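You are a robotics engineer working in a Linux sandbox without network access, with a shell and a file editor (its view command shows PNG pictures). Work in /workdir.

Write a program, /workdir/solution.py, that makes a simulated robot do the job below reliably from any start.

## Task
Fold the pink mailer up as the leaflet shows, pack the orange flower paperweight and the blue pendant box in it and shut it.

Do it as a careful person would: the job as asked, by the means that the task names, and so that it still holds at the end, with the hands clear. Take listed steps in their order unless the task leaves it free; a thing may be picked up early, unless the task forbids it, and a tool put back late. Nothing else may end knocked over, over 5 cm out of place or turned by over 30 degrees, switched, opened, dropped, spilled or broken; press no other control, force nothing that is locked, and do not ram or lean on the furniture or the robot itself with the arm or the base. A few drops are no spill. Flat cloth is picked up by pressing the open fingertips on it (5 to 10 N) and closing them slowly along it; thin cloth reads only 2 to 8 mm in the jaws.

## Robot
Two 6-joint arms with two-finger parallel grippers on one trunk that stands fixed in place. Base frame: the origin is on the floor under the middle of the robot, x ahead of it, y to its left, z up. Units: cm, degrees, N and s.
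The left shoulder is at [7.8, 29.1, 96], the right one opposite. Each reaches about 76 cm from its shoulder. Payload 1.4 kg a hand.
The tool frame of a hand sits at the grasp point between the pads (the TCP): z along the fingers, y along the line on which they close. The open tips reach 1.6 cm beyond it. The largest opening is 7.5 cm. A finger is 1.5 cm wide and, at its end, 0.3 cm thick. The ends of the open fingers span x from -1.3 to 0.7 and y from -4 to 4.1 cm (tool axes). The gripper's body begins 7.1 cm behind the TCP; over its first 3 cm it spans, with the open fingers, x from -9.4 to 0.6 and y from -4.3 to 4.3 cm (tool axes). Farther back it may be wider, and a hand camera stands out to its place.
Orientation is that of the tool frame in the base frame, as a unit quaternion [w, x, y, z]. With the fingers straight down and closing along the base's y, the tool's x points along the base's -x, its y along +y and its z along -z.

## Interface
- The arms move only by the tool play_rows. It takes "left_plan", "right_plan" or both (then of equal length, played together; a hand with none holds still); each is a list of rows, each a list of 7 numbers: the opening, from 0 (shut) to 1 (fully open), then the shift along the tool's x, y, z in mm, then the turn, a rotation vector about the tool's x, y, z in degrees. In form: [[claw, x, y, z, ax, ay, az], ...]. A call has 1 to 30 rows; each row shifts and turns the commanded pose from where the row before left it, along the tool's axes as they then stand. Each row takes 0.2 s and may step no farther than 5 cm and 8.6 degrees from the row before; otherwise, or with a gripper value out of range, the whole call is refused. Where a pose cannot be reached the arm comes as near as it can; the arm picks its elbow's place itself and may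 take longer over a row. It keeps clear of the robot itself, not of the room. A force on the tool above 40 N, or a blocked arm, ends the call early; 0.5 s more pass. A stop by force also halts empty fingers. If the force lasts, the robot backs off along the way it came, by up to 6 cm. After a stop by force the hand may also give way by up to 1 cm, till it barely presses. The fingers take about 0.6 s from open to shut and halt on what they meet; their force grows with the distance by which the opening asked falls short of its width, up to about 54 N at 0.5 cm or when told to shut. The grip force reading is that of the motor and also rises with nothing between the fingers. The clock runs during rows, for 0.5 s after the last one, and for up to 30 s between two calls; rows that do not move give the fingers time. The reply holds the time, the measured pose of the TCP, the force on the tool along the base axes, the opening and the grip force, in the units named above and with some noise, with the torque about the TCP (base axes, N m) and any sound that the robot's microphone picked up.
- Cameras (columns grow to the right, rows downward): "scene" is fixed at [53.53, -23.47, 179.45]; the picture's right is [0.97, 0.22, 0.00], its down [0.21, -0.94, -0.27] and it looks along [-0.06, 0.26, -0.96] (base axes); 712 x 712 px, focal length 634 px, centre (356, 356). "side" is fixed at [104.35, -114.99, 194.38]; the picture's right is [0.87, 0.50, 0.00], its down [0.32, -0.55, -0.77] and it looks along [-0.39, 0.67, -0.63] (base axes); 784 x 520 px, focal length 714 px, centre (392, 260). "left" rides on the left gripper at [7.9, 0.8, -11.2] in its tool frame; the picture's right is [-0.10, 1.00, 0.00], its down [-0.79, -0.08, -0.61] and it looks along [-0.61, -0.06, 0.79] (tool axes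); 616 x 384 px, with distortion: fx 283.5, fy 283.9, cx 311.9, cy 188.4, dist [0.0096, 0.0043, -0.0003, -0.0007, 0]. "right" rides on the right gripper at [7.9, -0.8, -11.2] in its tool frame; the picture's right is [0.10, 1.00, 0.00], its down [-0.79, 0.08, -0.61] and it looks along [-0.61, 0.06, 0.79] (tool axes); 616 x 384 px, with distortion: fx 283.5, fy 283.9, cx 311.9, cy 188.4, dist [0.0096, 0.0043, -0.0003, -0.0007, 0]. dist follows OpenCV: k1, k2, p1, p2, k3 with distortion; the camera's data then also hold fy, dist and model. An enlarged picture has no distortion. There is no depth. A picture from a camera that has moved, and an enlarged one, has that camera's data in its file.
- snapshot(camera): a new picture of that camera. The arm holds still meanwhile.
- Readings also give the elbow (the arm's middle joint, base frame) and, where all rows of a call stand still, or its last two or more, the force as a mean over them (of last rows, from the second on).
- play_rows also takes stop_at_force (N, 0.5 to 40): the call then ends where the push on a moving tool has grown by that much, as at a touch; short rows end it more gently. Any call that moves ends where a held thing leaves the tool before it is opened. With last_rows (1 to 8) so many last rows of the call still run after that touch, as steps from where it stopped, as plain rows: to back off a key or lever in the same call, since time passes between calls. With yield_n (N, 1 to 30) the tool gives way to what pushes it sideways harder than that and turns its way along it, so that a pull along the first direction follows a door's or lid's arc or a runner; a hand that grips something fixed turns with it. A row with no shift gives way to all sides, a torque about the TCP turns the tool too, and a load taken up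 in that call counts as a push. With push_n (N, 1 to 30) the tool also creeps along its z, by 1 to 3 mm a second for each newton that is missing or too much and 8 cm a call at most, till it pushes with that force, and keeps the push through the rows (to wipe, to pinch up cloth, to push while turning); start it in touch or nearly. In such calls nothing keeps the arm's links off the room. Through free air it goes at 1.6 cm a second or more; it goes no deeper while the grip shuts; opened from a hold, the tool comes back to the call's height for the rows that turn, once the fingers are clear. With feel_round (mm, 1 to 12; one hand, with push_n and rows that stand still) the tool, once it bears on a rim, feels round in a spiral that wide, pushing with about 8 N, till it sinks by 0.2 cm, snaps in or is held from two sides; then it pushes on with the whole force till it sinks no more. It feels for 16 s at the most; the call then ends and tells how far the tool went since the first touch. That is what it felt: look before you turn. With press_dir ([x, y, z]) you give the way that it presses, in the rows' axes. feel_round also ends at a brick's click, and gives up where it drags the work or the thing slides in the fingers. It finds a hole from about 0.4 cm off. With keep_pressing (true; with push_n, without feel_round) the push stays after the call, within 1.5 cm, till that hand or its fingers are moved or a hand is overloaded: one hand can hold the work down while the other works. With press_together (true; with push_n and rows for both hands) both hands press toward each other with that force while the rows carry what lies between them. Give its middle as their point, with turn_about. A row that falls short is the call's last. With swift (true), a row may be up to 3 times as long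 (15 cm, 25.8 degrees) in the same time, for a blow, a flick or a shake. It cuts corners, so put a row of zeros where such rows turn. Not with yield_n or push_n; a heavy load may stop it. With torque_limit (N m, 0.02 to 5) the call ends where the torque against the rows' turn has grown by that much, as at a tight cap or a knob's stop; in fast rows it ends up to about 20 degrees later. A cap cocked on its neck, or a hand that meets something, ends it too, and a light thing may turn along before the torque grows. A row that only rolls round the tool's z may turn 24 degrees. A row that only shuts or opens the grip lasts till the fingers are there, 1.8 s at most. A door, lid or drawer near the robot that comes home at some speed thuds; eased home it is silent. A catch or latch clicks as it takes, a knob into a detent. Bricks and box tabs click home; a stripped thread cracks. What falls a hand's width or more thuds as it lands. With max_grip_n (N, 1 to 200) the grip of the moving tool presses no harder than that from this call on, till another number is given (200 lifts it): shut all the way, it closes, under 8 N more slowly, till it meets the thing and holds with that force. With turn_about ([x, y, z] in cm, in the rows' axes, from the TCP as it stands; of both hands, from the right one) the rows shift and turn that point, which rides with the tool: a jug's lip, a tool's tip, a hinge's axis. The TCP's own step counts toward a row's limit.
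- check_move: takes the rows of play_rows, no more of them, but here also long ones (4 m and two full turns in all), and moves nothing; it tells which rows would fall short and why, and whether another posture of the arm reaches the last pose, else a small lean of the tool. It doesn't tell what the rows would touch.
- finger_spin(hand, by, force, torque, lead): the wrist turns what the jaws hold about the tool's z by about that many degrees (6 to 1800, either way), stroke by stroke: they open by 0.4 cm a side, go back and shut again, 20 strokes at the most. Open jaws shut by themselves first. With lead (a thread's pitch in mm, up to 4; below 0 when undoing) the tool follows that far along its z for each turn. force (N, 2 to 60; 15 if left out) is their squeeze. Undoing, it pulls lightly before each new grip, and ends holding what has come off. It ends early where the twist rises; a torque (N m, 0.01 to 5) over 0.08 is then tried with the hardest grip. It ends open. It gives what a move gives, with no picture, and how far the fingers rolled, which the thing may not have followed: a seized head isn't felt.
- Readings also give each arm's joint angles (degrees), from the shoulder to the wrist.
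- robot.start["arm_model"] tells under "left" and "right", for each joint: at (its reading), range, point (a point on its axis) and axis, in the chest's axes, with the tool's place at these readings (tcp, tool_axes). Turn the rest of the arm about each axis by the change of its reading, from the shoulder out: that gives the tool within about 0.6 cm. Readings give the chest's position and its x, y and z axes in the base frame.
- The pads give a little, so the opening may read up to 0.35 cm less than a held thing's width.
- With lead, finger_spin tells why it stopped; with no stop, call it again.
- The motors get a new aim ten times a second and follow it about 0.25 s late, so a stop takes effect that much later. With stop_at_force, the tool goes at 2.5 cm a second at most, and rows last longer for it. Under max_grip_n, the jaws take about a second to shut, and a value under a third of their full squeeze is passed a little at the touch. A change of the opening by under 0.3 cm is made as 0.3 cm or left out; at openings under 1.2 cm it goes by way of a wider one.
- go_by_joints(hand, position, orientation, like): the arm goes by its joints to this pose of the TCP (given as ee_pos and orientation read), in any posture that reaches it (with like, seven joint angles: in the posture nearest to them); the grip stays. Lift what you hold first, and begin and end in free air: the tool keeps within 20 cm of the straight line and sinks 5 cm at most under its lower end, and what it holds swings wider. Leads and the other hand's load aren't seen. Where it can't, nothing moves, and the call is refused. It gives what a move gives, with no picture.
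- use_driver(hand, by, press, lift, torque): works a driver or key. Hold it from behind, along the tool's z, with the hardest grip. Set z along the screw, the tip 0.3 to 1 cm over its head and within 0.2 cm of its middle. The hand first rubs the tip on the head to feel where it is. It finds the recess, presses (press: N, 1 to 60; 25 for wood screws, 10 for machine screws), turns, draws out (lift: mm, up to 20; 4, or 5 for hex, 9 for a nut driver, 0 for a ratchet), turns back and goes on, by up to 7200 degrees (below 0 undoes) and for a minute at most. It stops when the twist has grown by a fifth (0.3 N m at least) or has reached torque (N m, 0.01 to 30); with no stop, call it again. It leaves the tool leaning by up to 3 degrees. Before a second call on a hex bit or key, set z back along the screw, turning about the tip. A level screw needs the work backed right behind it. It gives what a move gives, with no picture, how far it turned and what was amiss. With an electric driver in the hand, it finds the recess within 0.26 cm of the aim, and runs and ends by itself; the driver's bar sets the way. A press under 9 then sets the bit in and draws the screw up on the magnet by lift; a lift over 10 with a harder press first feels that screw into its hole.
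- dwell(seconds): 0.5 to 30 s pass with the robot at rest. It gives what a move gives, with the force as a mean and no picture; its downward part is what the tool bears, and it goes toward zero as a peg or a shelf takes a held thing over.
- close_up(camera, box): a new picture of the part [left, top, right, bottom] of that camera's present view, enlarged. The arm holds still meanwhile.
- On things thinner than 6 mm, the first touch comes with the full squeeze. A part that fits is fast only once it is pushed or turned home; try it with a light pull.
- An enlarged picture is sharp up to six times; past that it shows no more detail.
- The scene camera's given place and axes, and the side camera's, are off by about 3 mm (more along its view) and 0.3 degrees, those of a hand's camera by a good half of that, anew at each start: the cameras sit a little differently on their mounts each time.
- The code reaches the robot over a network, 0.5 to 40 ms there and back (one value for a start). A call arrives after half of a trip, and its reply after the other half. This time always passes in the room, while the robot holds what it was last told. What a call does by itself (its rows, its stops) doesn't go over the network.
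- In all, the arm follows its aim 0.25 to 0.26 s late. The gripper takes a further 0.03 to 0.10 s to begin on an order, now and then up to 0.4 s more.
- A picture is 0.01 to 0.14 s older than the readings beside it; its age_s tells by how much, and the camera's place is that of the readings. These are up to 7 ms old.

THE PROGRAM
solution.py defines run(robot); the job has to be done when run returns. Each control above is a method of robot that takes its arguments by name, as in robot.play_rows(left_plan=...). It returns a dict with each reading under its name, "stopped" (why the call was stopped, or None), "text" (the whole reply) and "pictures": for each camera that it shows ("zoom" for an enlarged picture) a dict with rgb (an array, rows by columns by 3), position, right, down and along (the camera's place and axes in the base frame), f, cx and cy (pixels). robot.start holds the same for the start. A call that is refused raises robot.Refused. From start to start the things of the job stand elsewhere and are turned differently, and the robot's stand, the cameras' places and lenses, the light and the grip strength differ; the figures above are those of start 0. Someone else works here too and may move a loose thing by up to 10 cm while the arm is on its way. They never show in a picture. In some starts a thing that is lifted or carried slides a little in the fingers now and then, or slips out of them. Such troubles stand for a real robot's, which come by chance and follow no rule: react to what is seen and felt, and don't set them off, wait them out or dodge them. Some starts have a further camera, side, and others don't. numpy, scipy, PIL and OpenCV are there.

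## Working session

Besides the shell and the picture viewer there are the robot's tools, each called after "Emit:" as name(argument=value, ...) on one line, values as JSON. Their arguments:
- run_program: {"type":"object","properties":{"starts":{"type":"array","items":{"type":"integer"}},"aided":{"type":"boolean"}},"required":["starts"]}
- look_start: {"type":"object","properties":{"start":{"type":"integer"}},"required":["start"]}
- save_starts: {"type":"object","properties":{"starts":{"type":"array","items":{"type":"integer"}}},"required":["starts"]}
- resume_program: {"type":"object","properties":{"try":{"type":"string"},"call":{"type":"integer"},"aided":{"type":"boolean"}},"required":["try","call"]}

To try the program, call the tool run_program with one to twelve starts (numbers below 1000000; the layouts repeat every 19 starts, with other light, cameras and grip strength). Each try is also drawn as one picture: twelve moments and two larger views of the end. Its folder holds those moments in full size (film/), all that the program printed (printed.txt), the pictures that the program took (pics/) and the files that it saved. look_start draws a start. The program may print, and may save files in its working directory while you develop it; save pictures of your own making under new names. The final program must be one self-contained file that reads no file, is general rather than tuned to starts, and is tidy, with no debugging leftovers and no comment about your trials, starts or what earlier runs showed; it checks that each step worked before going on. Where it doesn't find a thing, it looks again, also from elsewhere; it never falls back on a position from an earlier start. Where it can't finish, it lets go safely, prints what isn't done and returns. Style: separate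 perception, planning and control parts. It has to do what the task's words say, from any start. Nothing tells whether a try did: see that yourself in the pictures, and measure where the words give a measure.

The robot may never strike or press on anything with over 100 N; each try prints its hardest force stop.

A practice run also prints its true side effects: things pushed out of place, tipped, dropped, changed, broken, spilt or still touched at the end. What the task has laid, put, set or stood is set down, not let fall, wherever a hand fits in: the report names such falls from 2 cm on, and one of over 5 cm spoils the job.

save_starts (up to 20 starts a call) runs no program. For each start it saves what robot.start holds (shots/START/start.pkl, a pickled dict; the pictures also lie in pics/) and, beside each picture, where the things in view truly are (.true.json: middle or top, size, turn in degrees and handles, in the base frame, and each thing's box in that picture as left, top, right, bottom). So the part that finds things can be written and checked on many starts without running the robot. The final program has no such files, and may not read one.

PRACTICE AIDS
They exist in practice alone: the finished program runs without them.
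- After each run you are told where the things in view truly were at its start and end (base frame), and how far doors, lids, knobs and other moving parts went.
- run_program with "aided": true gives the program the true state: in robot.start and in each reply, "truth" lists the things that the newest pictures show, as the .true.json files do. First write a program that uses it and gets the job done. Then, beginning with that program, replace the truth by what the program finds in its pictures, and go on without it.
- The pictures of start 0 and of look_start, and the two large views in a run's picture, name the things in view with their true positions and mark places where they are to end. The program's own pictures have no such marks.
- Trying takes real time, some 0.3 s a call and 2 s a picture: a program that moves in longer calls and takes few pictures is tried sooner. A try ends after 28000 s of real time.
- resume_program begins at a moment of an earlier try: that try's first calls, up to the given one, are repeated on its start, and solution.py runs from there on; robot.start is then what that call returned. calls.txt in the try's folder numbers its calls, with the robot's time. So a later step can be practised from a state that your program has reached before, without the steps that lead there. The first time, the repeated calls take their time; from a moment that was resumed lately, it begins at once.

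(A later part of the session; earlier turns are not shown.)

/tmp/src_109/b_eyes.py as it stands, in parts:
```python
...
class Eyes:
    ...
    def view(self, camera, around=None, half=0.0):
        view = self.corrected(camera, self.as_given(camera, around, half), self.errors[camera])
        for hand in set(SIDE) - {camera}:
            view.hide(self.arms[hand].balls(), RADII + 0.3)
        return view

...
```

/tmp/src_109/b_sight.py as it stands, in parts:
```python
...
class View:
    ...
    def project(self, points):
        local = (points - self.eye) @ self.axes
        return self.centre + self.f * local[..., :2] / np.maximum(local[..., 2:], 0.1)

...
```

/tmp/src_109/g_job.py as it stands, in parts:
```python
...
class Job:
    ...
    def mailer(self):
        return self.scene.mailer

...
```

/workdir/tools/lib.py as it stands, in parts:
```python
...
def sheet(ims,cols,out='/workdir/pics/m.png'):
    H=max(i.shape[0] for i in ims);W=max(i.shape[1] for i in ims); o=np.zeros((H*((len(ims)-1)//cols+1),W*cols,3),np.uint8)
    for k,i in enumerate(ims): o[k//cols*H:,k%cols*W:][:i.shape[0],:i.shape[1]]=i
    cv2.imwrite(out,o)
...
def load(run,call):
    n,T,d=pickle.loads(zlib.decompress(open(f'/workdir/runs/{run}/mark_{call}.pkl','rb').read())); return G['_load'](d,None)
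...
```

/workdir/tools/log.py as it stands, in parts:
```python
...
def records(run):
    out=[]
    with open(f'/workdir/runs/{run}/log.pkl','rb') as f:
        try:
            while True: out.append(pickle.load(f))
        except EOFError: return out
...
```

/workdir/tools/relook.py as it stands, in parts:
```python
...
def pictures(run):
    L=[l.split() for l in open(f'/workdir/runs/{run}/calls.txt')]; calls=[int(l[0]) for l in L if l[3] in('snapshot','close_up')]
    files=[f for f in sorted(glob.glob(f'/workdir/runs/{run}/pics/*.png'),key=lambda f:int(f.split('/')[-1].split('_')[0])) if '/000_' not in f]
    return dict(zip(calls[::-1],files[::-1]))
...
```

```bash
cd /workdir && python3 tools/log.py 109_start132 549 635 l | cut -c1-200; cat tools/lib.py
```

```text
550 approach>travel
552 enter>trim |L -11.9,-9.6,28.4 lag -0.1,-0.2,-0.3 ld 0,0,0 f -1,-0,2 g 7.45/0
553 take_hold>enter |L -11.9,-9.6,28.4 lag -0.1,-0.2,-0.4 ld 0,0,0 f 0,0,2 g 7.45/0
554 enter>trim |L -11.9,-9.6,28.4 lag -0.1,-0.2,-0.4 ld 0,0,0 f -1,-0,1 g 7.45/0
555 pinch>set_jaws |L -11.9,-9.6,28.5 lag -0.1,-0.2,-0.4 ld 0,0,0 f -1,-0,2 g 7.45/0
556 fold_side>take_hold |L -11.9,-9.6,28.5 lag -0.1,-0.2,-0.4 ld 0,0,0 f -2,-1,2 g 7.45/0
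558 crease_top>travel
559 crease_top>trim |L -21.2,-0.8,2.3 lag 0.0,-0.2,0.4 ld 0,0,0 f 2,-4,2 g 0.00/45
560 fold_side>crease_top |L -18.7,-1.2,0.3 lag 0.2,0.2,0.4 ld 0,0,0 f 5,-5,2 g 0.00/46
561 steer>work |L -16.8,-1.0,2.7 lag 0.3,0.0,0.9 ld 0,0,0 f 5,-5,3 g 0.00/45
562 steer>work |L -16.6,-1.0,3.1 lag 0.1,0.1,0.5 ld -0,0,1 f 4,-4,4 g 0.00/46
563 steer>work |L -16.5,-1.0,3.5 lag 0.0,0.0,0.1 ld -0,0,2 f 3,-5,3 g 0.00/45
565 steer>work |L -15.2,-1.2,4.7 lag 0.6,0.2,1.2 ld 0,0,0 f 6,-4,3 g 0.00/45
566 steer>work |L -14.7,-0.7,5.8 lag 0.1,-0.2,0.1 ld 0,0,2 f 4,-4,4 g 0.00/46
567 steer>work |L -11.6,-1.3,7.8 lag -0.3,0.3,-0.1 ld 0,-0,2 f 5,-3,3 g 0.00/46
568 steer>work |L -11.7,-0.8,7.9 lag -0.3,-0.2,-0.2 ld -0,0,2 f 5,-3,3 g 0.00/45
569 steer>work |L -8.8,-1.5,8.5 lag -0.1,0.5,-0.0 ld -1,-0,2 f 3,-1,4 g 0.00/45
570 steer>work |L -9.0,-0.8,8.8 lag 0.0,-0.1,-0.3 ld -1,1,2 f 2,-0,3 g 0.00/45
571 steer>work |L -6.6,-1.8,7.3 lag -0.3,0.8,0.5 ld -1,1,1 f 2,1,-3 g 0.00/45
572 steer>work |L -6.9,-0.6,8.1 lag 0.1,-0.4,-0.2 ld -1,2,3 f 0,1,2 g 0.00/45
573 steer>work |L -6.8,-0.7,6.9 lag 0.2,-0.2,0.4 ld -1,1,2 f 2,-1,-1 g 0.00/45
574 steer>work |L -6.8,-0.6,7.6 lag 0.2,-0.4,-0.3 ld -1,1,3 f 3,-0,-3 g 0.00/45
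575 steer>work |L -7.1,-0.1,6.8 lag 0.2,-0.8,-0.2 ld -1,1,2 f -2,1,-3 g 0.00/45
576 steer>work |L -7.0,-0.6,6.6 lag 0.0,-0.3,0.0 ld -1,-1,2 f -1,-1,-2 g 0.00/46
577 steer>work |L -6.8,-0.9,6.6 lag -0.1,-0.0,0.0 ld -2,-2,1 f -0,-2,-2 g 0.00/45
578 crease_top>work |L -6.2,-1.0,4.9 lag -0.5,0.1,1.0 ld 3,-0,-26 f -3,0,-20 g 0.00/45
579 crease_top>wait |L -6.2,-1.0,4.9 lag -0.5,0.1,1.0 ld 3,-0,-26 f 0,1,-20 g 0.00/45
580 crease_top>work |L -10.1,-2.5,9.2 lag 0.1,-0.4,0.4 ld 0,0,0 f -2,1,4 g 0.00/45
582 roll_in>travel
583 roll_in>trim |L -11.0,0.1,7.3 lag -0.2,0.0,0.4 ld 0,0,0 f 1,-2,2 g 7.51/0
584 roll_in>trim |L -11.2,0.1,7.5 lag 0.0,-0.0,0.2 ld 0,0,0 f 1,-4,3 g 7.51/0
585 steer>work |L -8.8,-0.2,4.3 lag 0.0,0.3,0.5 ld 0,0,0 f 2,0,-2 g 7.51/0
586 steer>work |L -8.9,0.1,4.4 lag 0.1,-0.0,0.4 ld -0,-0,1 f 1,-1,-1 g 7.51/0
587 steer>work |L -6.3,0.1,6.5 lag -0.9,0.0,-0.4 ld 1,-1,3 f 3,-4,2 g 7.51/0
588 steer>work |L -6.5,0.2,6.7 lag -0.8,-0.1,-0.5 ld -0,-1,3 f 1,-5,3 g 7.51/0
589 steer>work |L -5.7,-0.4,6.4 lag -0.4,0.5,0.2 ld 0,-2,2 f 1,-1,-4 g 7.51/0
590 steer>work |L -5.7,-0.2,6.5 lag -0.4,0.3,0.1 ld -1,-2,2 f 0,1,-3 g 7.51/0
591 steer>work |L -6.5,0.4,6.1 lag -0.2,-0.3,-0.1 ld -1,-2,3 f -2,4,-3 g 5.81/0
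592 steer>work |L -6.7,0.4,6.0 lag -0.0,-0.3,-0.0 ld -2,-2,3 f -2,2,-2 g 5.81/0
593 steer>work |L -7.1,-0.8,4.1 lag 0.5,0.9,0.8 ld -3,-3,2 f 2,-4,4 g 5.21/0
594 steer>work |L -7.1,-0.8,4.3 lag 0.5,0.9,0.6 ld -2,-2,3 f 1,-1,4 g 5.21/0
595 steer>work |L -6.6,0.4,3.9 lag -0.1,-0.3,-0.2 ld -1,-1,3 f 0,1,4 g 4.51/0
596 steer>work |L -7.0,0.5,3.7 lag 0.3,-0.4,-0.0 ld -1,-1,3 f 2,0,4 g 4.51/0
597 steer>work |L -7.0,0.1,2.9 lag -0.0,-0.0,0.1 ld -1,-2,3 f 2,5,-1 g 3.59/0
598 steer>work |L -7.7,0.1,2.4 lag 0.3,0.0,0.2 ld -1,-2,3 f 2,5,-2 g 2.81/0
599 steer>work |L -7.8,0.1,2.3 lag 0.4,0.0,0.2 ld -1,-2,4 f 2,3,-3 g 2.81/0
600 steer>work |L -7.7,0.2,2.2 lag -0.1,-0.1,0.1 ld -0,-2,4 f 2,4,-3 g 2.11/0
601 roll_in>work |L -7.0,0.6,2.2 lag -0.8,-0.5,0.2 ld 2,-0,0 f 4,5,-3 g 2.70/0
602 roll_in>work |L -7.8,0.4,2.2 lag -0.0,-0.3,0.2 ld 2,-0,0 f 7,4,-3 g 0.65/25
603 roll_in>work |L -7.7,0.3,2.3 lag -0.5,-0.2,0.2 ld 2,-0,3 f -3,-5,5 g 0.30/12
604 roll_in>work |L -8.0,0.3,2.2 lag 0.2,-0.2,0.2 ld 2,-0,-2 f 7,6,-6 g 0.65/14
605 roll_in>work |L -7.7,0.4,2.2 lag -0.5,-0.3,0.1 ld 2,-0,3 f -3,-5,2 g 0.30/12
606 roll_in>work |L -8.1,0.3,2.2 lag 0.2,-0.2,0.2 ld 2,-0,-2 f 8,5,-6 g 0.65/17
607 roll_in>work |L -7.6,0.2,1.9 lag -0.3,-0.1,0.5 ld 2,-0,0 f 2,1,1 g 1.24/0
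608 roll_in>work |L -8.0,0.2,1.9 lag 0.2,-0.1,0.5 ld 2,-0,0 f 5,2,1 g 0.76/17
609 roll_in>work |L -7.7,0.3,2.0 lag -0.6,-0.2,0.2 ld 2,-0,3 f -3,-5,4 g 0.27/20
610 roll_in>work |L -8.0,0.2,2.0 lag 0.2,-0.1,0.4 ld 2,-0,-2 f 6,5,-5 g 0.65/18
611 roll_in>work |L -7.7,0.2,2.0 lag -0.5,-0.1,0.2 ld 2,-0,3 f -4,-5,5 g 0.27/15
612 roll_in>work |L -8.1,0.1,2.1 lag 0.2,-0.0,0.3 ld 2,-0,-2 f 9,6,-4 g 0.65/20
613 roll_in>work |L -7.5,-0.0,1.9 lag -0.4,0.1,0.5 ld 2,-0,0 f 3,3,0 g 1.27/1
614 roll_in>work |L -8.0,-0.1,1.9 lag 0.1,0.2,0.5 ld 2,-0,0 f 5,4,-1 g 0.78/18
615 roll_in>work |L -7.6,-0.0,1.9 lag -0.6,0.1,0.2 ld 2,-0,3 f -3,-3,1 g 0.30/16
616 roll_in>work |L -7.9,0.0,2.0 lag 0.1,0.1,0.4 ld 2,-0,-2 f 7,5,-5 g 0.62/22
617 roll_in>work |L -7.7,0.0,1.9 lag -0.6,0.1,0.2 ld 2,-0,3 f -3,-4,6 g 0.30/17
618 roll_in>work |L -8.0,0.0,2.0 lag 0.1,0.1,0.4 ld 2,-0,-2 f 8,6,-6 g 0.65/23
619 roll_in>work |L -7.4,-0.1,1.8 lag -0.4,0.2,0.6 ld 2,-0,0 f 2,2,-0 g 1.27/1
620 roll_in>work |L -7.9,-0.0,1.9 lag 0.1,0.1,0.5 ld 2,-0,0 f 4,2,-1 g 0.78/19
621 roll_in>work |L -7.6,0.1,1.8 lag -0.6,0.0,0.2 ld 2,-0,3 f -3,-3,2 g 0.27/19
622 roll_in>work |L -7.9,0.0,1.9 lag 0.1,0.1,0.5 ld 2,-0,-2 f 8,5,-4 g 0.65/20
623 roll_in>work |L -7.6,0.1,1.9 lag -0.6,0.0,0.2 ld 2,-0,3 f -3,-5,6 g 0.30/14
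624 roll_in>work |L -7.9,0.1,2.0 lag 0.1,0.0,0.4 ld 2,-0,-2 f 8,4,-4 g 0.65/20
625 roll_in>work |L -7.8,-0.0,1.9 lag -0.4,0.1,0.5 ld 0,0,0 f -5,-6,6 g 0.30/15
626 roll_in>let_go |L -8.1,0.1,2.0 lag -0.2,0.0,0.4 ld 0,0,0 f -2,-4,2 g 7.51/0
627 roll_in>let_go |L -8.3,-1.7,6.1 lag -0.1,-0.5,0.2 ld 0,0,0 f 0,-4,0 g 7.51/0
628 fold_side>let_go |L -8.4,-2.2,6.0 lag -0.0,0.1,0.3 ld 0,0,0 f 1,-4,2 g 7.51/0
629 fold_side>let_go |L -8.4,-2.2,6.0 lag -0.0,0.1,0.3 ld 0,0,0 f 1,-5,2 g 7.51/0
630 rest>travel
631 rest>travel
"""from lib import * : library without the experiment"""
import sys,types,json,pickle,glob,os,time,re
mod=types.ModuleType('sol'); sys.modules['sol']=mod; G=mod.__dict__
for f in 'a_geom b_model b_sight b_things b_eyes c_plan e_steps e_move e_order d_ctrl f_skills g_job dev2'.split():
    p=f'/workdir/src/{f}.py'
    if os.path.exists(p): exec(compile(open(p).read(),p,'exec'),G)
globals().update({k:v for k,v in G.items() if not k.startswith('__')})
def pic(path):
    d=json.load(open(path[:-4]+'.json')); d['rgb']=cv2.imread(path)[...,::-1].copy(); return d
def draw(path,view,m,size=712):
    im=cv2.imread(path); k=size/im.shape[1]; im=cv2.resize(im,None,fx=k,fy=k); e=Edges(m,view,.3)
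    for p,w in zip(view.project(rim_points(m,e.which)[0]),e.matches): cv2.circle(im,tuple(np.int32(np.round(p*k*4))),4,(0,255,0) if w>.5 else (255,0,0),-1,cv2.LINE_AA,2)
    return im
def sheet(ims,cols,out='/workdir/pics/m.png'):
    H=max(i.shape[0] for i in ims);W=max(i.shape[1] for i in ims); o=np.zeros((H*((len(ims)-1)//cols+1),W*cols,3),np.uint8)
    for k,i in enumerate(ims): o[k//cols*H:,k%cols*W:][:i.shape[0],:i.shape[1]]=i
    cv2.imwrite(out,o)
def marked(run,name):
    n,T,_=pickle.loads(zlib.decompress(open(f'/workdir/runs/{run}/mark_{name}.pkl','rb').read())); m=T['pink mailer']
    return Mailer(m['centre'],m['yaw'],{k:t['now'] for k,t in T.items() if 'now' in t})
G['DevJob']=Job
def load(run,call):
    n,T,d=pickle.loads(zlib.decompress(open(f'/workdir/runs/{run}/mark_{call}.pkl','rb').read())); return G['_load'](d,None)
def marks(run): return sorted(int(re.findall(r'mark_(\d+)',f)[0]) for f in glob.glob(f'/workdir/runs/{run}/mark_*'))
```

```bash
cd /workdir && ls runs/109_start132/film; ls runs/109_start132/pics | grep png | awk -F_ '{print}' | sed -n '100,150p' | tr '\n' ' '; sed -n '556,566p;578,582p' runs/109_start132/calls.txt | cut -c1-120; cat tools/log.py; cat src/dev2.py src/dev4.py
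```

```text
00_0s.png
01_74s.png
02_202s.png
03_344s.png
04_516s.png
05_754s.png
06_940s.png
07_1291s.png
08_1396s.png
09_1622s.png
10_1850s.png
11_1992s.png
282_zoom.png 310_zoom.png 311_zoom.png 312_zoom.png 313_scene.png 315_zoom.png 325_zoom.png 326_zoom.png 327_zoom.png 328_scene.png 330_zoom.png 340_zoom.png 341_zoom.png 342_zoom.png 343_scene.png 345_zoom.png 355_zoom.png 356_zoom.png 357_zoom.png 358_scene.png 360_zoom.png 390_zoom.png 391_zoom.png 392_zoom.png 393_scene.png 395_zoom.png 404_zoom.png 405_zoom.png 406_zoom.png 407_scene.png 409_zoom.png 439_zoom.png 440_zoom.png 441_zoom.png 442_scene.png 444_zoom.png 472_zoom.png 473_zoom.png 474_zoom.png 475_scene.png 477_zoom.png 503_zoom.png 504_zoom.png 505_zoom.png 506_scene.png 508_zoom.png 517_zoom.png 518_zoom.png 519_zoom.png 520_scene.png 522_zoom.png 556 1092.9 s play_rows
557 1093.0 s close_up
558 1097.6 s play_rows
559 1098.4 s play_rows
560 1100.1 s play_rows
561 1101.5 s play_rows
562 1102.2 s play_rows
563 1102.9 s play_rows
564 1102.9 s close_up
565 1104.2 s play_rows
566 1105.1 s play_rows
578 1119.5 s play_rows
579 1130.1 s dwell
580 1133.6 s play_rows
581 1133.7 s close_up
582 1137.0 s play_rows
"""log.py RUN a b [hand]: the calls a..b of a run"""
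import sys,pickle,numpy as np
def records(run):
    out=[]
    with open(f'/workdir/runs/{run}/log.pkl','rb') as f:
        try:
            while True: out.append(pickle.load(f))
        except EOFError: return out
F=lambda v,d=1:','.join(f'{x:.{d}f}' for x in v)
def show(run,a,b,hands=None):
    S=lambda k:''.join(w[0].upper() for w in k.split())
    for r in records(run):
        if not a<=r['n']<=b: continue
        p=r['place']; c,s=np.cos(np.radians(p[2])),np.sin(np.radians(p[2])); A=np.array([[c,-s,0],[s,c,0],[0,0,1]]); o=np.r_[p[:2],74]
        line=f"{r['n']} {'>'.join(r['chain'][-2:])}"
        if 'travel' not in r['chain']:
            for h,x in r['arms'].items():
                if (h+'_plan' in r['kw'] and not hands) or (hands and h[0] in hands):
                    line+=f" |{h[0].upper()} {F((x['tip']-o)@A)} lag {F((x['aim']-x['tip'])@A)} ld {F(x['load'][:3]@A,0)} f {F(-x['force']@A,0)} g {x['gap']:.2f}/{x['grip']:.0f}"
        if r['true']: line+=' || '+F(np.r_[(np.r_[r['true'][0][:2],74]-o)@A,0][:2])+f",{r['true'][0][2]-p[2]:.0f} t{r['true'][2] or 0:.0f} "+' '.join(f'{S(k)}={v:.0f}' for k,v in r['true'][1].items() if abs(v-last.get(k,0))>1.5 and not last.update({k:v}))
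        print(line,*[t[:90] for t in r['text'] if not t.startswith('head pan')])
last={}
if __name__=='__main__': show(sys.argv[1],int(sys.argv[2]),int(sys.argv[3]),*sys.argv[4:])

import base64, zlib, pickle, sys, io
np.set_printoptions(precision=2,suppress=True,linewidth=200)
class Counted:
    def __init__(s,robot,n=0,T=None): s.robot=robot; s.n=n; s.start=robot.start; s.Refused=robot.Refused; s.T=T or {}; s.take(robot.start); s.t=0; s.kw={}
    def take(s,r):
        for t in r.get('truth',[]): s.T[t['name'].replace('pink mailer ','')]=t
        s.t=r.get('time_s',0)
    def __getattr__(s,name):
        def call(**kw):
            s.n+=1; s.kw={k:(len(v) if k.endswith('plan') else v) for k,v in kw.items()}; r=getattr(s.robot,name)(**kw); s.take(r)
            if name in('play_rows','dwell','go_by_joints'):
                ex=[l[:200] for l in r['text'].split('\n') if not l.startswith(('left_','right_','chest','time_s','left joints','right joints','stops so far'))]
                if ex: print('TEXT',s.n,ex)
            return r
        return call
class Pk(pickle.Pickler):
    def persistent_id(s,o): return 'robot' if isinstance(o,Counted) else None
    def reducer_override(s,o):
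        if isinstance(o,np.ndarray) and o.size>30000: return np.zeros,(o.shape,o.dtype)
        if type(o).__name__ in globals() and type(o) is globals()[type(o).__name__] and hasattr(o,'__dict__') and type(o).__module__==Pk.__module__: return getattr,(Ref(type(o).__name__),'obj'),o.__dict__
        return NotImplemented
class Ref:
    def __init__(s,n): s.n=n
def _dump(o):
    class P(Pk):
        def persistent_id(s,o): return 'robot' if isinstance(o,Counted) else ('new',o.n) if isinstance(o,Ref) else None
    f=io.BytesIO(); P(f).dump(o); return f.getvalue()
def _load(data,robot):
    class H: pass
    class U(pickle.Unpickler):
        def persistent_load(s,k):
            if k=='robot': return robot
            h=H(); h.obj=object.__new__(globals()[k[1]]); return h
    return U(io.BytesIO(data)).load()
def mark(job,name):
    r=job.body.robot; job.body.reading=None
    open(f'mark_{name}.pkl','wb').write(zlib.compress(pickle.dumps((r.n,r.T,_dump(job))))); print('MARK',name,'call',r.n,'t',r.t)
def restore(robot):
    n,T,d=pickle.loads(zlib.decompress(base64.b64decode(STATE))); return _load(d,Counted(robot,n,T))
def true_mailer(r):
    m=r.T['pink mailer']; return Mailer(m['centre'],m['yaw'],{k:t['now'] for k,t in r.T.items() if 'now' in t})
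SHORT=lambda k:''.join(w[0].upper() for w in k.split())
def short(f): return ' '.join(f'{SHORT(k)}={v:.0f}' for k,v in f.items() if abs(v)>.9)

import time as _time
def mark(job,name):
    r=job.hands.robot
    open(f'mark_{r.n}.pkl','wb').write(zlib.compress(pickle.dumps((r.n,r.T,_dump(job))))); print('MARK',r.n,name,'stage',job.at,'t',r.t,'real %.0f'%(_time.time()-T0))
T0=_time.time()
class Enough(Exception): pass
class DevJob(Job):
    def look(s,doubtful=()):
        t0=_time.process_time(); s.guess=(s.mailer,list(doubtful)); Job.look(s,doubtful); m=s.mailer; T=s.hands.robot.T
        print('LOOK',m.place,short(m.folds),'agree %.2f'%AGREE[0],'cpu %.1f'%(_time.process_time()-t0))
        if 'pink mailer' in T:
            t=true_mailer(s.hands.robot); print('TRUE',t.place,short(t.folds),'| err',m.place-t.place,short({k:m.folds[k]-v for k,v in t.folds.items() if abs(m.folds[k]-v)>3}))
        mark(s,'')
        s.looks=getattr(s,'looks',0)+1
        if s.looks>=LOOKS: raise Enough
    def get_ready(s):
        Job.get_ready(s)
        if TOUCH: touch_test(s)
    def make_room(s,planner,fav,e=False):
        p=Job.make_room(s,planner,fav,e); print('  plan',p.hand,round(p.cost)); return p
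    def move_mailer(s,goal): print('  move to',goal); Job.move_mailer(s,goal)
    def attempt(s,step,e=False): print('STEP',step.name,'call',s.hands.robot.n); Job.attempt(s,step,e)
def spy(cls,name,show):
    f=getattr(cls,name) if not isinstance(cls,dict) else cls[name]
    def g(*a,**k):
        t=_time.process_time(); r=f(*a,**k); print('  ',name,show(a,r),'cpu %.1f'%(_time.process_time()-t)); return r
    cls.__setitem__(name,g) if isinstance(cls,dict) else setattr(cls,name,g)
spy(Eyes,'calibrate',lambda a,r:np.round(np.median(r),2))
spy(globals(),'plan_move',lambda a,r:(r.end,r.hand,round(r.cost,1),[(p[1].tip-a[0].mailer.origin)@a[0].mailer.axes for p in(r.poses,r.hold_poses) if p]))
#lambda a,r:(a[1][-1],round(r.cost,1),[(p[1].tip-a[0].mailer.origin)@a[0].mailer.axes for p in(r.poses,r.hold_poses) if p]))
#lambda a,r:(a[1][-1],r.hand,round(r.cost,1)))
spy(globals(),'find_place',lambda a,r:r)
AGREE=[0]; _fm=fit_mailer
def fit_mailer(above,*a):
    m=_fm(above,*a); AGREE[0]=agreement(above,m)[0]; return m
def _inp(self,mailer):
    view=self.view_of(mailer); seen=fit_place(view,mailer); print('   in_place',seen.place-mailer.place,'%.2f %d'%agreement(view,seen)); self.view_of=lambda m:view
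    r=_inp0(self,mailer); del self.view_of; return r
_inp0=Eyes.in_place; Eyes.in_place=_inp
QUIET=True; TRACE=(); TOUCH=False
_note=Body.note
def _logged(s,reading):
    _note(s,reading); r=s.robot; n,kw=r.n,r.kw
    if not hasattr(r,'T'): return reading
    f=sys._getframe(1); chain=[]; m=None
    while f:
        chain.append(f.f_code.co_name)
        if isinstance(f.f_locals.get('self'),Job) and f.f_locals['self'].scene: m=f.f_locals['self'].mailer
        f=f.f_back
    chain=[c for c in chain[::-1] if hasattr(Hands,c) and c not in('play','move')]
    true=None
    if set(chain)&set(TRACE) and 'travel' not in chain:
        s.eyes.as_given(TRACE_CAM,m.at(0,4,3),20 if TRACE_CAM=='scene' else 0) if TRACE_CAM in s.eyes.lenses else r.close_up(camera='side',box=side_box(r,m))
        if 'pink mailer' in r.T: t=true_mailer(r); true=(t.place,t.folds,r.T['pink mailer'].get('tilt'))
    rec=dict(n=n,t=r.t,kw=kw,chain=chain,place=m and m.place,true=true,text=[l[:160] for l in reading['text'].split('\n') if not l.startswith(('left_','right_','chest','time_s','left joints','right joints','stops so far'))],
        arms={h:dict(tip=a.tip,R=a.pose[1],aim=a.aim.tip,aimR=a.aim.R,load=a.aim.load,agap=a.aim.gap,gap=a.gap,grip=a.grip,force=a.force,q=a.read_joints) for h,a in s.arms.items()})
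    with open('log.pkl','ab') as out: pickle.dump(rec,out)
    return reading
Body.note=_logged
TRACE_CAM='scene'
def side_box(r,m):
    p=SIDE_CAM; d=m.at(0,3,3)-p['position']; z=d@p['along']; u=np.array([p['cx']+p['f']*(d@p['right'])/z,p['cy']+p['f']*(d@p['down'])/z]); k=20*p['f']/z
    return [int(x) for x in (*(u-k),*(u+k))]
LOOKS,UNTIL,FROM=999,99,None
def prepare(job): pass
def run(robot):
    global SIDE_CAM; SIDE_CAM=robot.start.get('pictures',{}).get('side')
    global STATE
    if STATES:
        now={t['name'].replace('pink mailer ',''):t for t in robot.start.get('truth',[])}
        def far(S):
            T=pickle.loads(zlib.decompress(base64.b64decode(S)))[1]
            return sum(np.abs(np.subtract(t.get('centre',0),T[k].get('centre',0))).sum()+abs(t.get('now',0)-T[k].get('now',0)) for k,t in now.items() if k in T)
        STATE=min(STATES,key=far)
    if STATE: job=restore(robot); job.looks=0
    else: job=DevJob(Counted(robot)); job.at=0
    if FROM is not None: job.at=FROM
    if SIDE_CAM is None: SIDE_CAM=getattr(job,'side_cam',None)
    if SIDE_CAM: job.side_cam={k:v for k,v in SIDE_CAM.items() if k!='rgb'}
    try:
        prepare(job)
        for k,(name,stage) in enumerate(job.stages()):
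            if job.at<=k<=UNTIL: job.at=k; print('STAGE',name); stage()
    except Stuck as e: print('STUCK',e); job.hands.release(job.scene)
    except Enough: pass
    if not STATE and QUIET: print('\n'*40)
def touch_test(job):
    H=job.hands; m=job.mailer
    for hand in SIDE:
        for lean in (0,35):
            p=m.at(0,8,CARD); lk=lambda R:((angle_between(-R[...,2],Z)-lean)/6)**2
            plan=plan_alone(job.scene,hand,[Station(on_face(p,Z,2.5),lk,touching=tuple(PANELS)),Station(on_face(p,Z),lk,touching=tuple(PANELS),steady=50)])
            if plan.cost>FAIR: continue
            H.travel(job.scene,hand,plan.poses[0]); a=H.arms[hand]; low=plan.poses[1]; H.move(hand,[low.but(.5*Z)]*2,step=.8); H.trim(hand); z=[]
            for f in (3,6): H.move(hand,[low.but(load=-f*Z)]*3,step=.4); z.append(a.tip[2]-low.tip[2])
            print('TOUCH',hand,angle_between(-low.R[:,2],Z).round(),np.array(z),(a.tip-low.tip)[:2]); H.move(hand,[low,plan.poses[0]])
        H.rest(job.scene)
```

View /workdir/runs/109_start132/film.png

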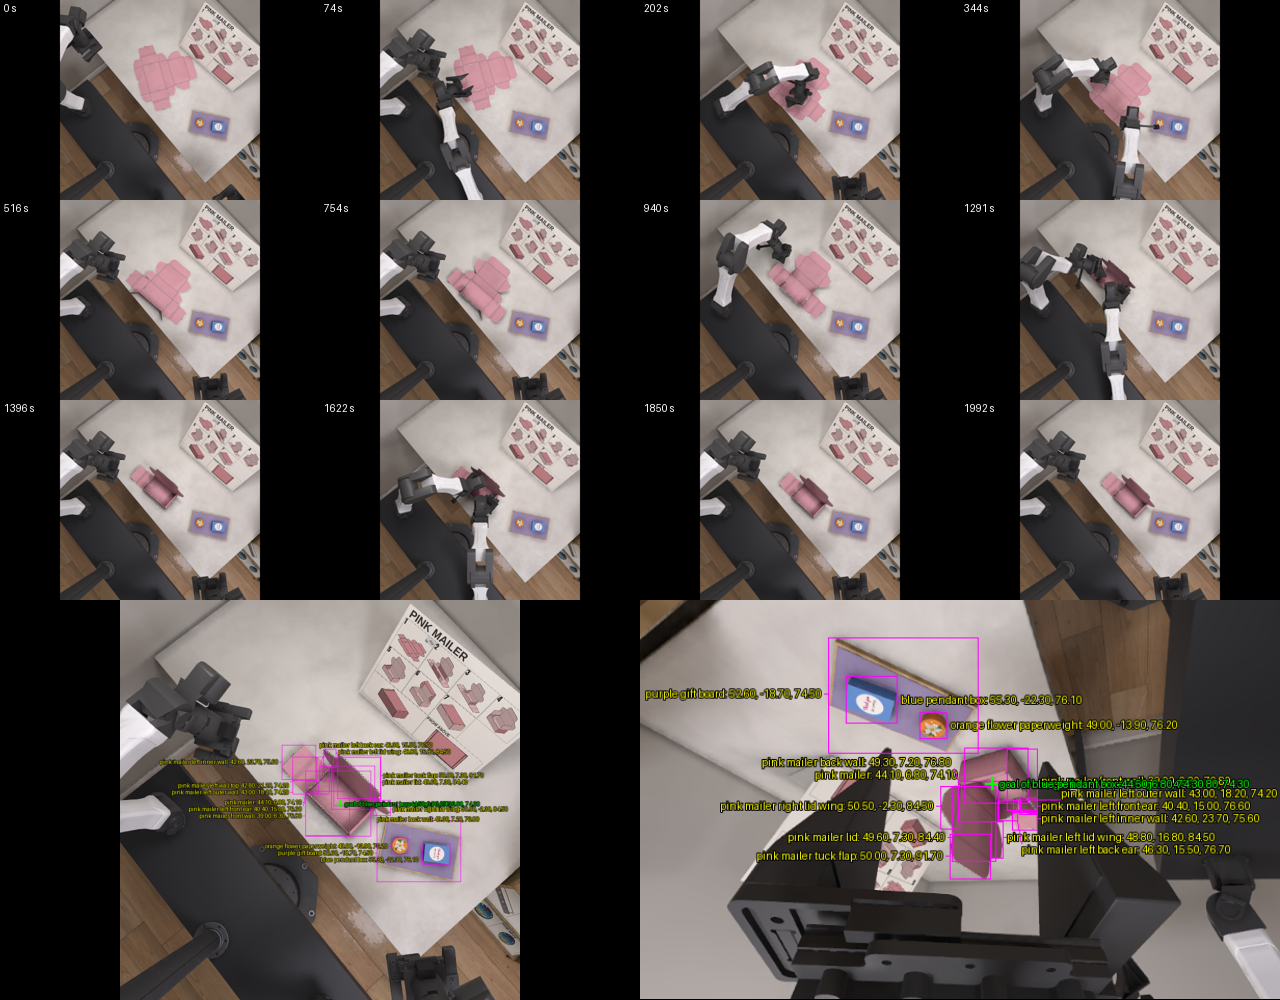

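```bash
cd /workdir && cat tools/relook.py | head -30; ./py <<'EOF'
from lib import *
from relook import *
P=pictures('109_start132')
ims=[]
for n in (551,557,564,581,632,633):
    print(n,P.get(n))
    if n in P:
        p=P[n]; p=p if isinstance(p,str) else p[0]
        ims.append(cv2.resize(cv2.imread(p),(560,560)))
sheet(ims,3)
EOF
```

```text
"""replays the pictures of a look"""
import os; os.environ['OMP_NUM_THREADS']=os.environ['OPENBLAS_NUM_THREADS']='1'
import sys; sys.path.insert(0,'/workdir/tools')
from lib import *
def pictures(run):
    L=[l.split() for l in open(f'/workdir/runs/{run}/calls.txt')]; calls=[int(l[0]) for l in L if l[3] in('snapshot','close_up')]
    files=[f for f in sorted(glob.glob(f'/workdir/runs/{run}/pics/*.png'),key=lambda f:int(f.split('/')[-1].split('_')[0])) if '/000_' not in f]
    return dict(zip(calls[::-1],files[::-1]))
class Replay:
    def __init__(s,files): s.files=list(files)
    def snapshot(s,camera): return {'pictures':{camera:pic(s.files.pop(0))}}
    def close_up(s,camera,box): return {'pictures':{'zoom':pic(s.files.pop(0))}}
def view(job,camera,file):
    job.eyes.robot=Replay([file]); job.eyes.window=lambda *a:None; return job.eyes.view(camera)
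def truth(run,call): return marked(run,call)
def look_views(run,call):
    job=load(run,call); P=pictures(run); c=call-('scene' in P[call].split('/')[-1])
    return job,[view(job,cam,P[k]) for cam,k in zip(('scene','left','right'),range(c-2,c+1))],[P[k] for k in range(c-2,c+1)]
551 /workdir/runs/109_start132/pics/593_zoom.png
557 /workdir/runs/109_start132/pics/599_zoom.png
564 /workdir/runs/109_start132/pics/606_zoom.png
581 /workdir/runs/109_start132/pics/623_zoom.png
632 /workdir/runs/109_start132/pics/676_zoom.png
633 /workdir/runs/109_start132/pics/677_zoom.png
```

View /workdir/pics/m.png

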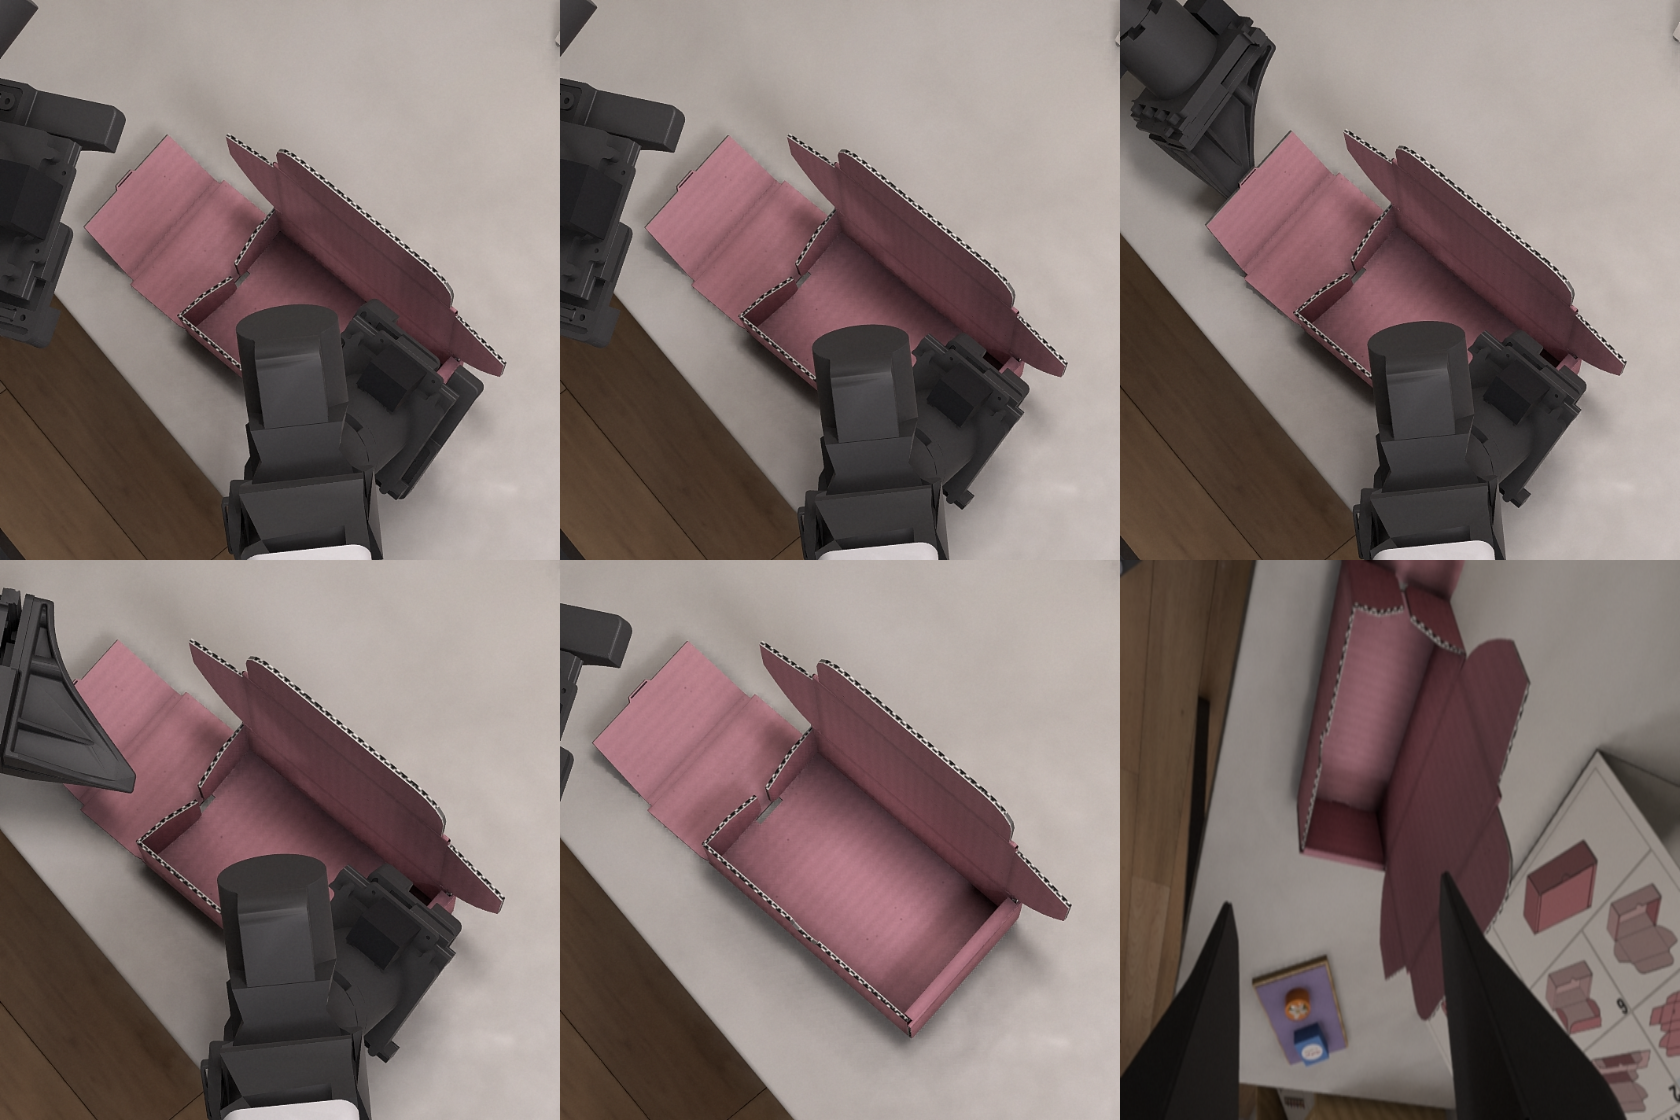

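```bash
cd /workdir && grep -n "def \|class " src/b_sight.py src/b_eyes.py | head -60; ./py <<'EOF'
from lib import *
from relook import *
from log import records
run='109_start132'
P=pictures(run); job=load(run,549); R={r['n']:r for r in records(run)}
ims=[]
for n in (564,581,650,668):
    n=min(P,key=lambda k:abs(k-n)); v=view(job,'scene',P[n]); r=R[max(k for k in R if k<n)]; a=r['arms']['left']
    im=cv2.imread(P[n]); k=1400/im.shape[1]; im=cv2.resize(im,None,fx=k,fy=k)
    pts=np.array([a['tip']-t*a['R'][:,2] for t in range(0,8)])
    uv=v.project(pts)*k
    for p in uv: cv2.circle(im,tuple(np.int32(p)),4,(0,255,0),-1)
    c=np.int32(uv[0]); x,y=max(c[0]-350,0),max(c[1]-350,0)
    ims.append(im[y:y+600,x:x+600]); print(n,r['chain'],(a['tip']-job.mailer.origin)@job.mailer.axes, np.round(job.mailer.axes.T@a['R'],2).T.tolist())
sheet(ims,2)
EOF
grep -A1 "^LOOK" runs/109_start132/printed.txt | tail -22 | cut -c1-220
```

```text
src/b_sight.py:6:class View:
src/b_sight.py:9:    def __init__(self, picture):
src/b_sight.py:28:    def moved(self, pivot, shift, twist):
src/b_sight.py:34:    def hide(self, centres, radii):
src/b_sight.py:40:    def depth(self, points):
src/b_sight.py:43:    def project(self, points):
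src/b_sight.py:47:    def on_level(self, pixels, height):
src/b_sight.py:53:    def read(self, layer, pixels, outside=0.0):
src/b_sight.py:58:def opened(mask, width):
src/b_sight.py:63:def patches(mask, least=30):
src/b_sight.py:72:def rim_samples():
src/b_sight.py:85:def slab(name):
src/b_sight.py:97:def rim_points(mailer, which):
src/b_sight.py:102:def cast_rays(mailer, eye, targets):
src/b_sight.py:117:class Edges:
src/b_sight.py:120:    def __init__(self, mailer, view, reach, panels=PANELS):
src/b_sight.py:143:    def misses(self, mailer, view):
src/b_sight.py:148:    def matches(self):
src/b_sight.py:152:    def support(self):
src/b_sight.py:158:def adjust(model, spreads, reaches, start=None):
src/b_sight.py:174:def search_mailer(view, mailer, turns, within=np.inf):
src/b_sight.py:193:def carried_by(panel):
src/b_sight.py:198:def nudged(mailer, x):
src/b_sight.py:204:def panned(view, twist):
src/b_sight.py:208:def aimed(view, mailer, spread, reaches):
src/b_sight.py:213:def fit_place(view, mailer):
src/b_sight.py:217:def cover(view, mailer):
src/b_sight.py:227:def fold_options(mailer, panel):
src/b_sight.py:238:def search_fold(views, mailer, panel):
src/b_sight.py:241:    def likeness(state):
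src/b_sight.py:248:def is_covered(view, mailer, panel):
src/b_sight.py:253:def ill_fitting(views, mailer):
src/b_sight.py:260:def lid_contrast(view, mailer):
src/b_sight.py:270:def fit_lid(views, mailer):
src/b_sight.py:279:def fit_mailer(above, others, mailer, doubtful=()):
src/b_sight.py:287:    def model(x):
src/b_sight.py:297:def agreement(view, mailer, reach=0.3):
src/b_eyes.py:9:def find_finger_end(view, near):
src/b_eyes.py:23:class Eyes:
src/b_eyes.py:26:    def __init__(self, robot, arms):
src/b_eyes.py:35:    def corrected(self, camera, view, error, misreading=None):
src/b_eyes.py:44:    def window(self, camera, around, half):
src/b_eyes.py:54:    def as_given(self, camera, around=None, half=0.0):
src/b_eyes.py:64:    def view(self, camera, around=None, half=0.0):
src/b_eyes.py:70:    def view_of(self, mailer, camera="scene"):
src/b_eyes.py:75:    def in_place(self, mailer):
src/b_eyes.py:82:    def glance(self, mailer):
src/b_eyes.py:91:    def mounting_error(self, hand, views):
src/b_eyes.py:101:    def calibrate(self, mailer, shots):
src/b_eyes.py:105:        def parts(x):
src/b_eyes.py:111:        def model(x):
564 ['fold_side', 'crease_top', 'steer', 'work'] [-16.47  -1.     3.46] [[0.11, -0.99, 0.01], [-0.7, -0.08, -0.71], [0.71, 0.07, -0.7]]
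581 ['fold_side', 'crease_top', 'work'] [-10.11  -2.5    9.17] [[0.5, -0.86, -0.0], [-0.16, -0.09, -0.98], [0.85, 0.49, -0.18]]
650 ['fold_side', 'crease_top', 'steer', 'work'] [-15.24  -0.5    3.36] [[0.1, -1.0, 0.01], [-0.7, -0.08, -0.71], [0.71, 0.06, -0.7]]
667 ['fold_side', 'crease_top', 'work'] [-9.01 -1.44  9.42] [[0.5, -0.87, -0.01], [-0.16, -0.08, -0.98], [0.85, 0.49, -0.18]]
TRUE [ 42.5  21.2 -81. ] FW=91 BW=89 RFE=90 RBE=89 ROW=90 RWT=80 RIW=100 RLW=1 LFE=89 LBE=92 LWT=-1 LIW=33 | err [ 0.58 -0.02 -0.25] LWT=5 LIW=-4
--
LOOK [ 43.49  20.27 -82.06] FW=92 BW=90 L=-1 RFE=96 RBE=90 ROW=90 RWT=80 RIW=100 RLW=1 LFE=90 LBE=92 LOW=-1 LWT=8 LIW=25 agree 0.93 cpu 10.2
TRUE [ 42.9  20.3 -82. ] FW=91 BW=89 RFE=90 RBE=89 ROW=90 RWT=79 RIW=100 RLW=1 LFE=89 LBE=91 LWT=-1 LIW=33 | err [ 0.59 -0.03 -0.06] RFE=7 LWT=9 LIW=-9
--
LOOK [ 43.45  14.24 -81.75] FW=91 BW=89 RFE=96 RBE=90 ROW=90 RWT=80 RIW=100 LFE=90 LBE=92 LWT=8 LIW=24 agree 0.92 cpu 2.9
TRUE [ 42.9  14.2 -82. ] FW=91 BW=89 RFE=90 RBE=89 ROW=90 RWT=79 RIW=100 RLW=1 LFE=89 LBE=91 LWT=-1 LIW=33 | err [0.55 0.04 0.25] RFE=7 LWT=9 LIW=-9
--
LOOK [ 43.56  13.82 -81.63] FW=91 BW=89 RFE=96 RBE=90 ROW=90 RWT=80 RIW=100 RLW=1 LFE=90 LBE=91 LWT=8 LIW=24 agree 0.92 cpu 10.9
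TRUE [ 43.   13.8 -82. ] FW=91 BW=88 RFE=89 RBE=89 ROW=90 RWT=81 RIW=98 RLW=1 LFE=90 LBE=91 LWT=-1 LIW=34 | err [0.56 0.02 0.37] RFE=7 LWT=9 LIW=-9
--
LOOK [ 43.32  13.68 -80.91] FW=90 BW=88 RFE=96 RBE=90 ROW=90 RWT=80 RIW=100 LFE=91 LBE=91 LWT=8 LIW=25 agree 0.91 cpu 10.2
TRUE [ 42.8  13.7 -81. ] FW=90 BW=88 RFE=89 RBE=89 ROW=90 RWT=83 RIW=96 RLW=1 LFE=90 LBE=90 LWT=-1 LIW=34 | err [ 0.52 -0.02  0.09] RFE=7 RIW=4 LWT=9 LIW=-10
--
LOOK [ 43.34   8.06 -82.6 ] FW=91 BW=88 RFE=82 RBE=89 ROW=90 RWT=80 RIW=100 RLW=1 LFE=91 LBE=90 LWT=8 LIW=25 agree 0.92 cpu 3.0
TRUE [ 42.8   8.  -82. ] FW=90 BW=88 RFE=89 RBE=89 ROW=90 RWT=83 RIW=96 RLW=1 LFE=90 LBE=90 LWT=-1 LIW=35 | err [ 0.54  0.06 -0.6 ] RFE=-7 RIW=4 LWT=9 LIW=-10
--
LOOK [ 43.98   7.39 -83.84] FW=91 BW=88 TF=1 RFE=83 RBE=89 ROW=90 RWT=80 RIW=100 RLW=1 LFE=89 LBE=90 LWT=8 LIW=25 agree 0.92 cpu 9.3
TRUE [ 43.4   7.3 -84. ] FW=91 BW=88 RFE=89 RBE=89 ROW=90 RWT=81 RIW=98 LFE=89 LBE=90 LWT=-1 LIW=35 | err [0.58 0.09 0.16] RFE=-7 LWT=9 LIW=-10
--
LOOK [ 44.64   6.82 -84.93] FW=91 BW=88 RFE=84 RBE=89 ROW=90 RWT=80 RIW=100 RLW=1 LFE=91 LBE=90 LWT=8 LIW=25 agree 0.92 cpu 9.9
TRUE [ 44.1   6.8 -85. ] FW=91 BW=88 RFE=90 RBE=89 ROW=90 RWT=79 RIW=100 LFE=90 LBE=90 LWT=-1 LIW=35 | err [0.54 0.02 0.07] RFE=-6 LWT=9 LIW=-10
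```

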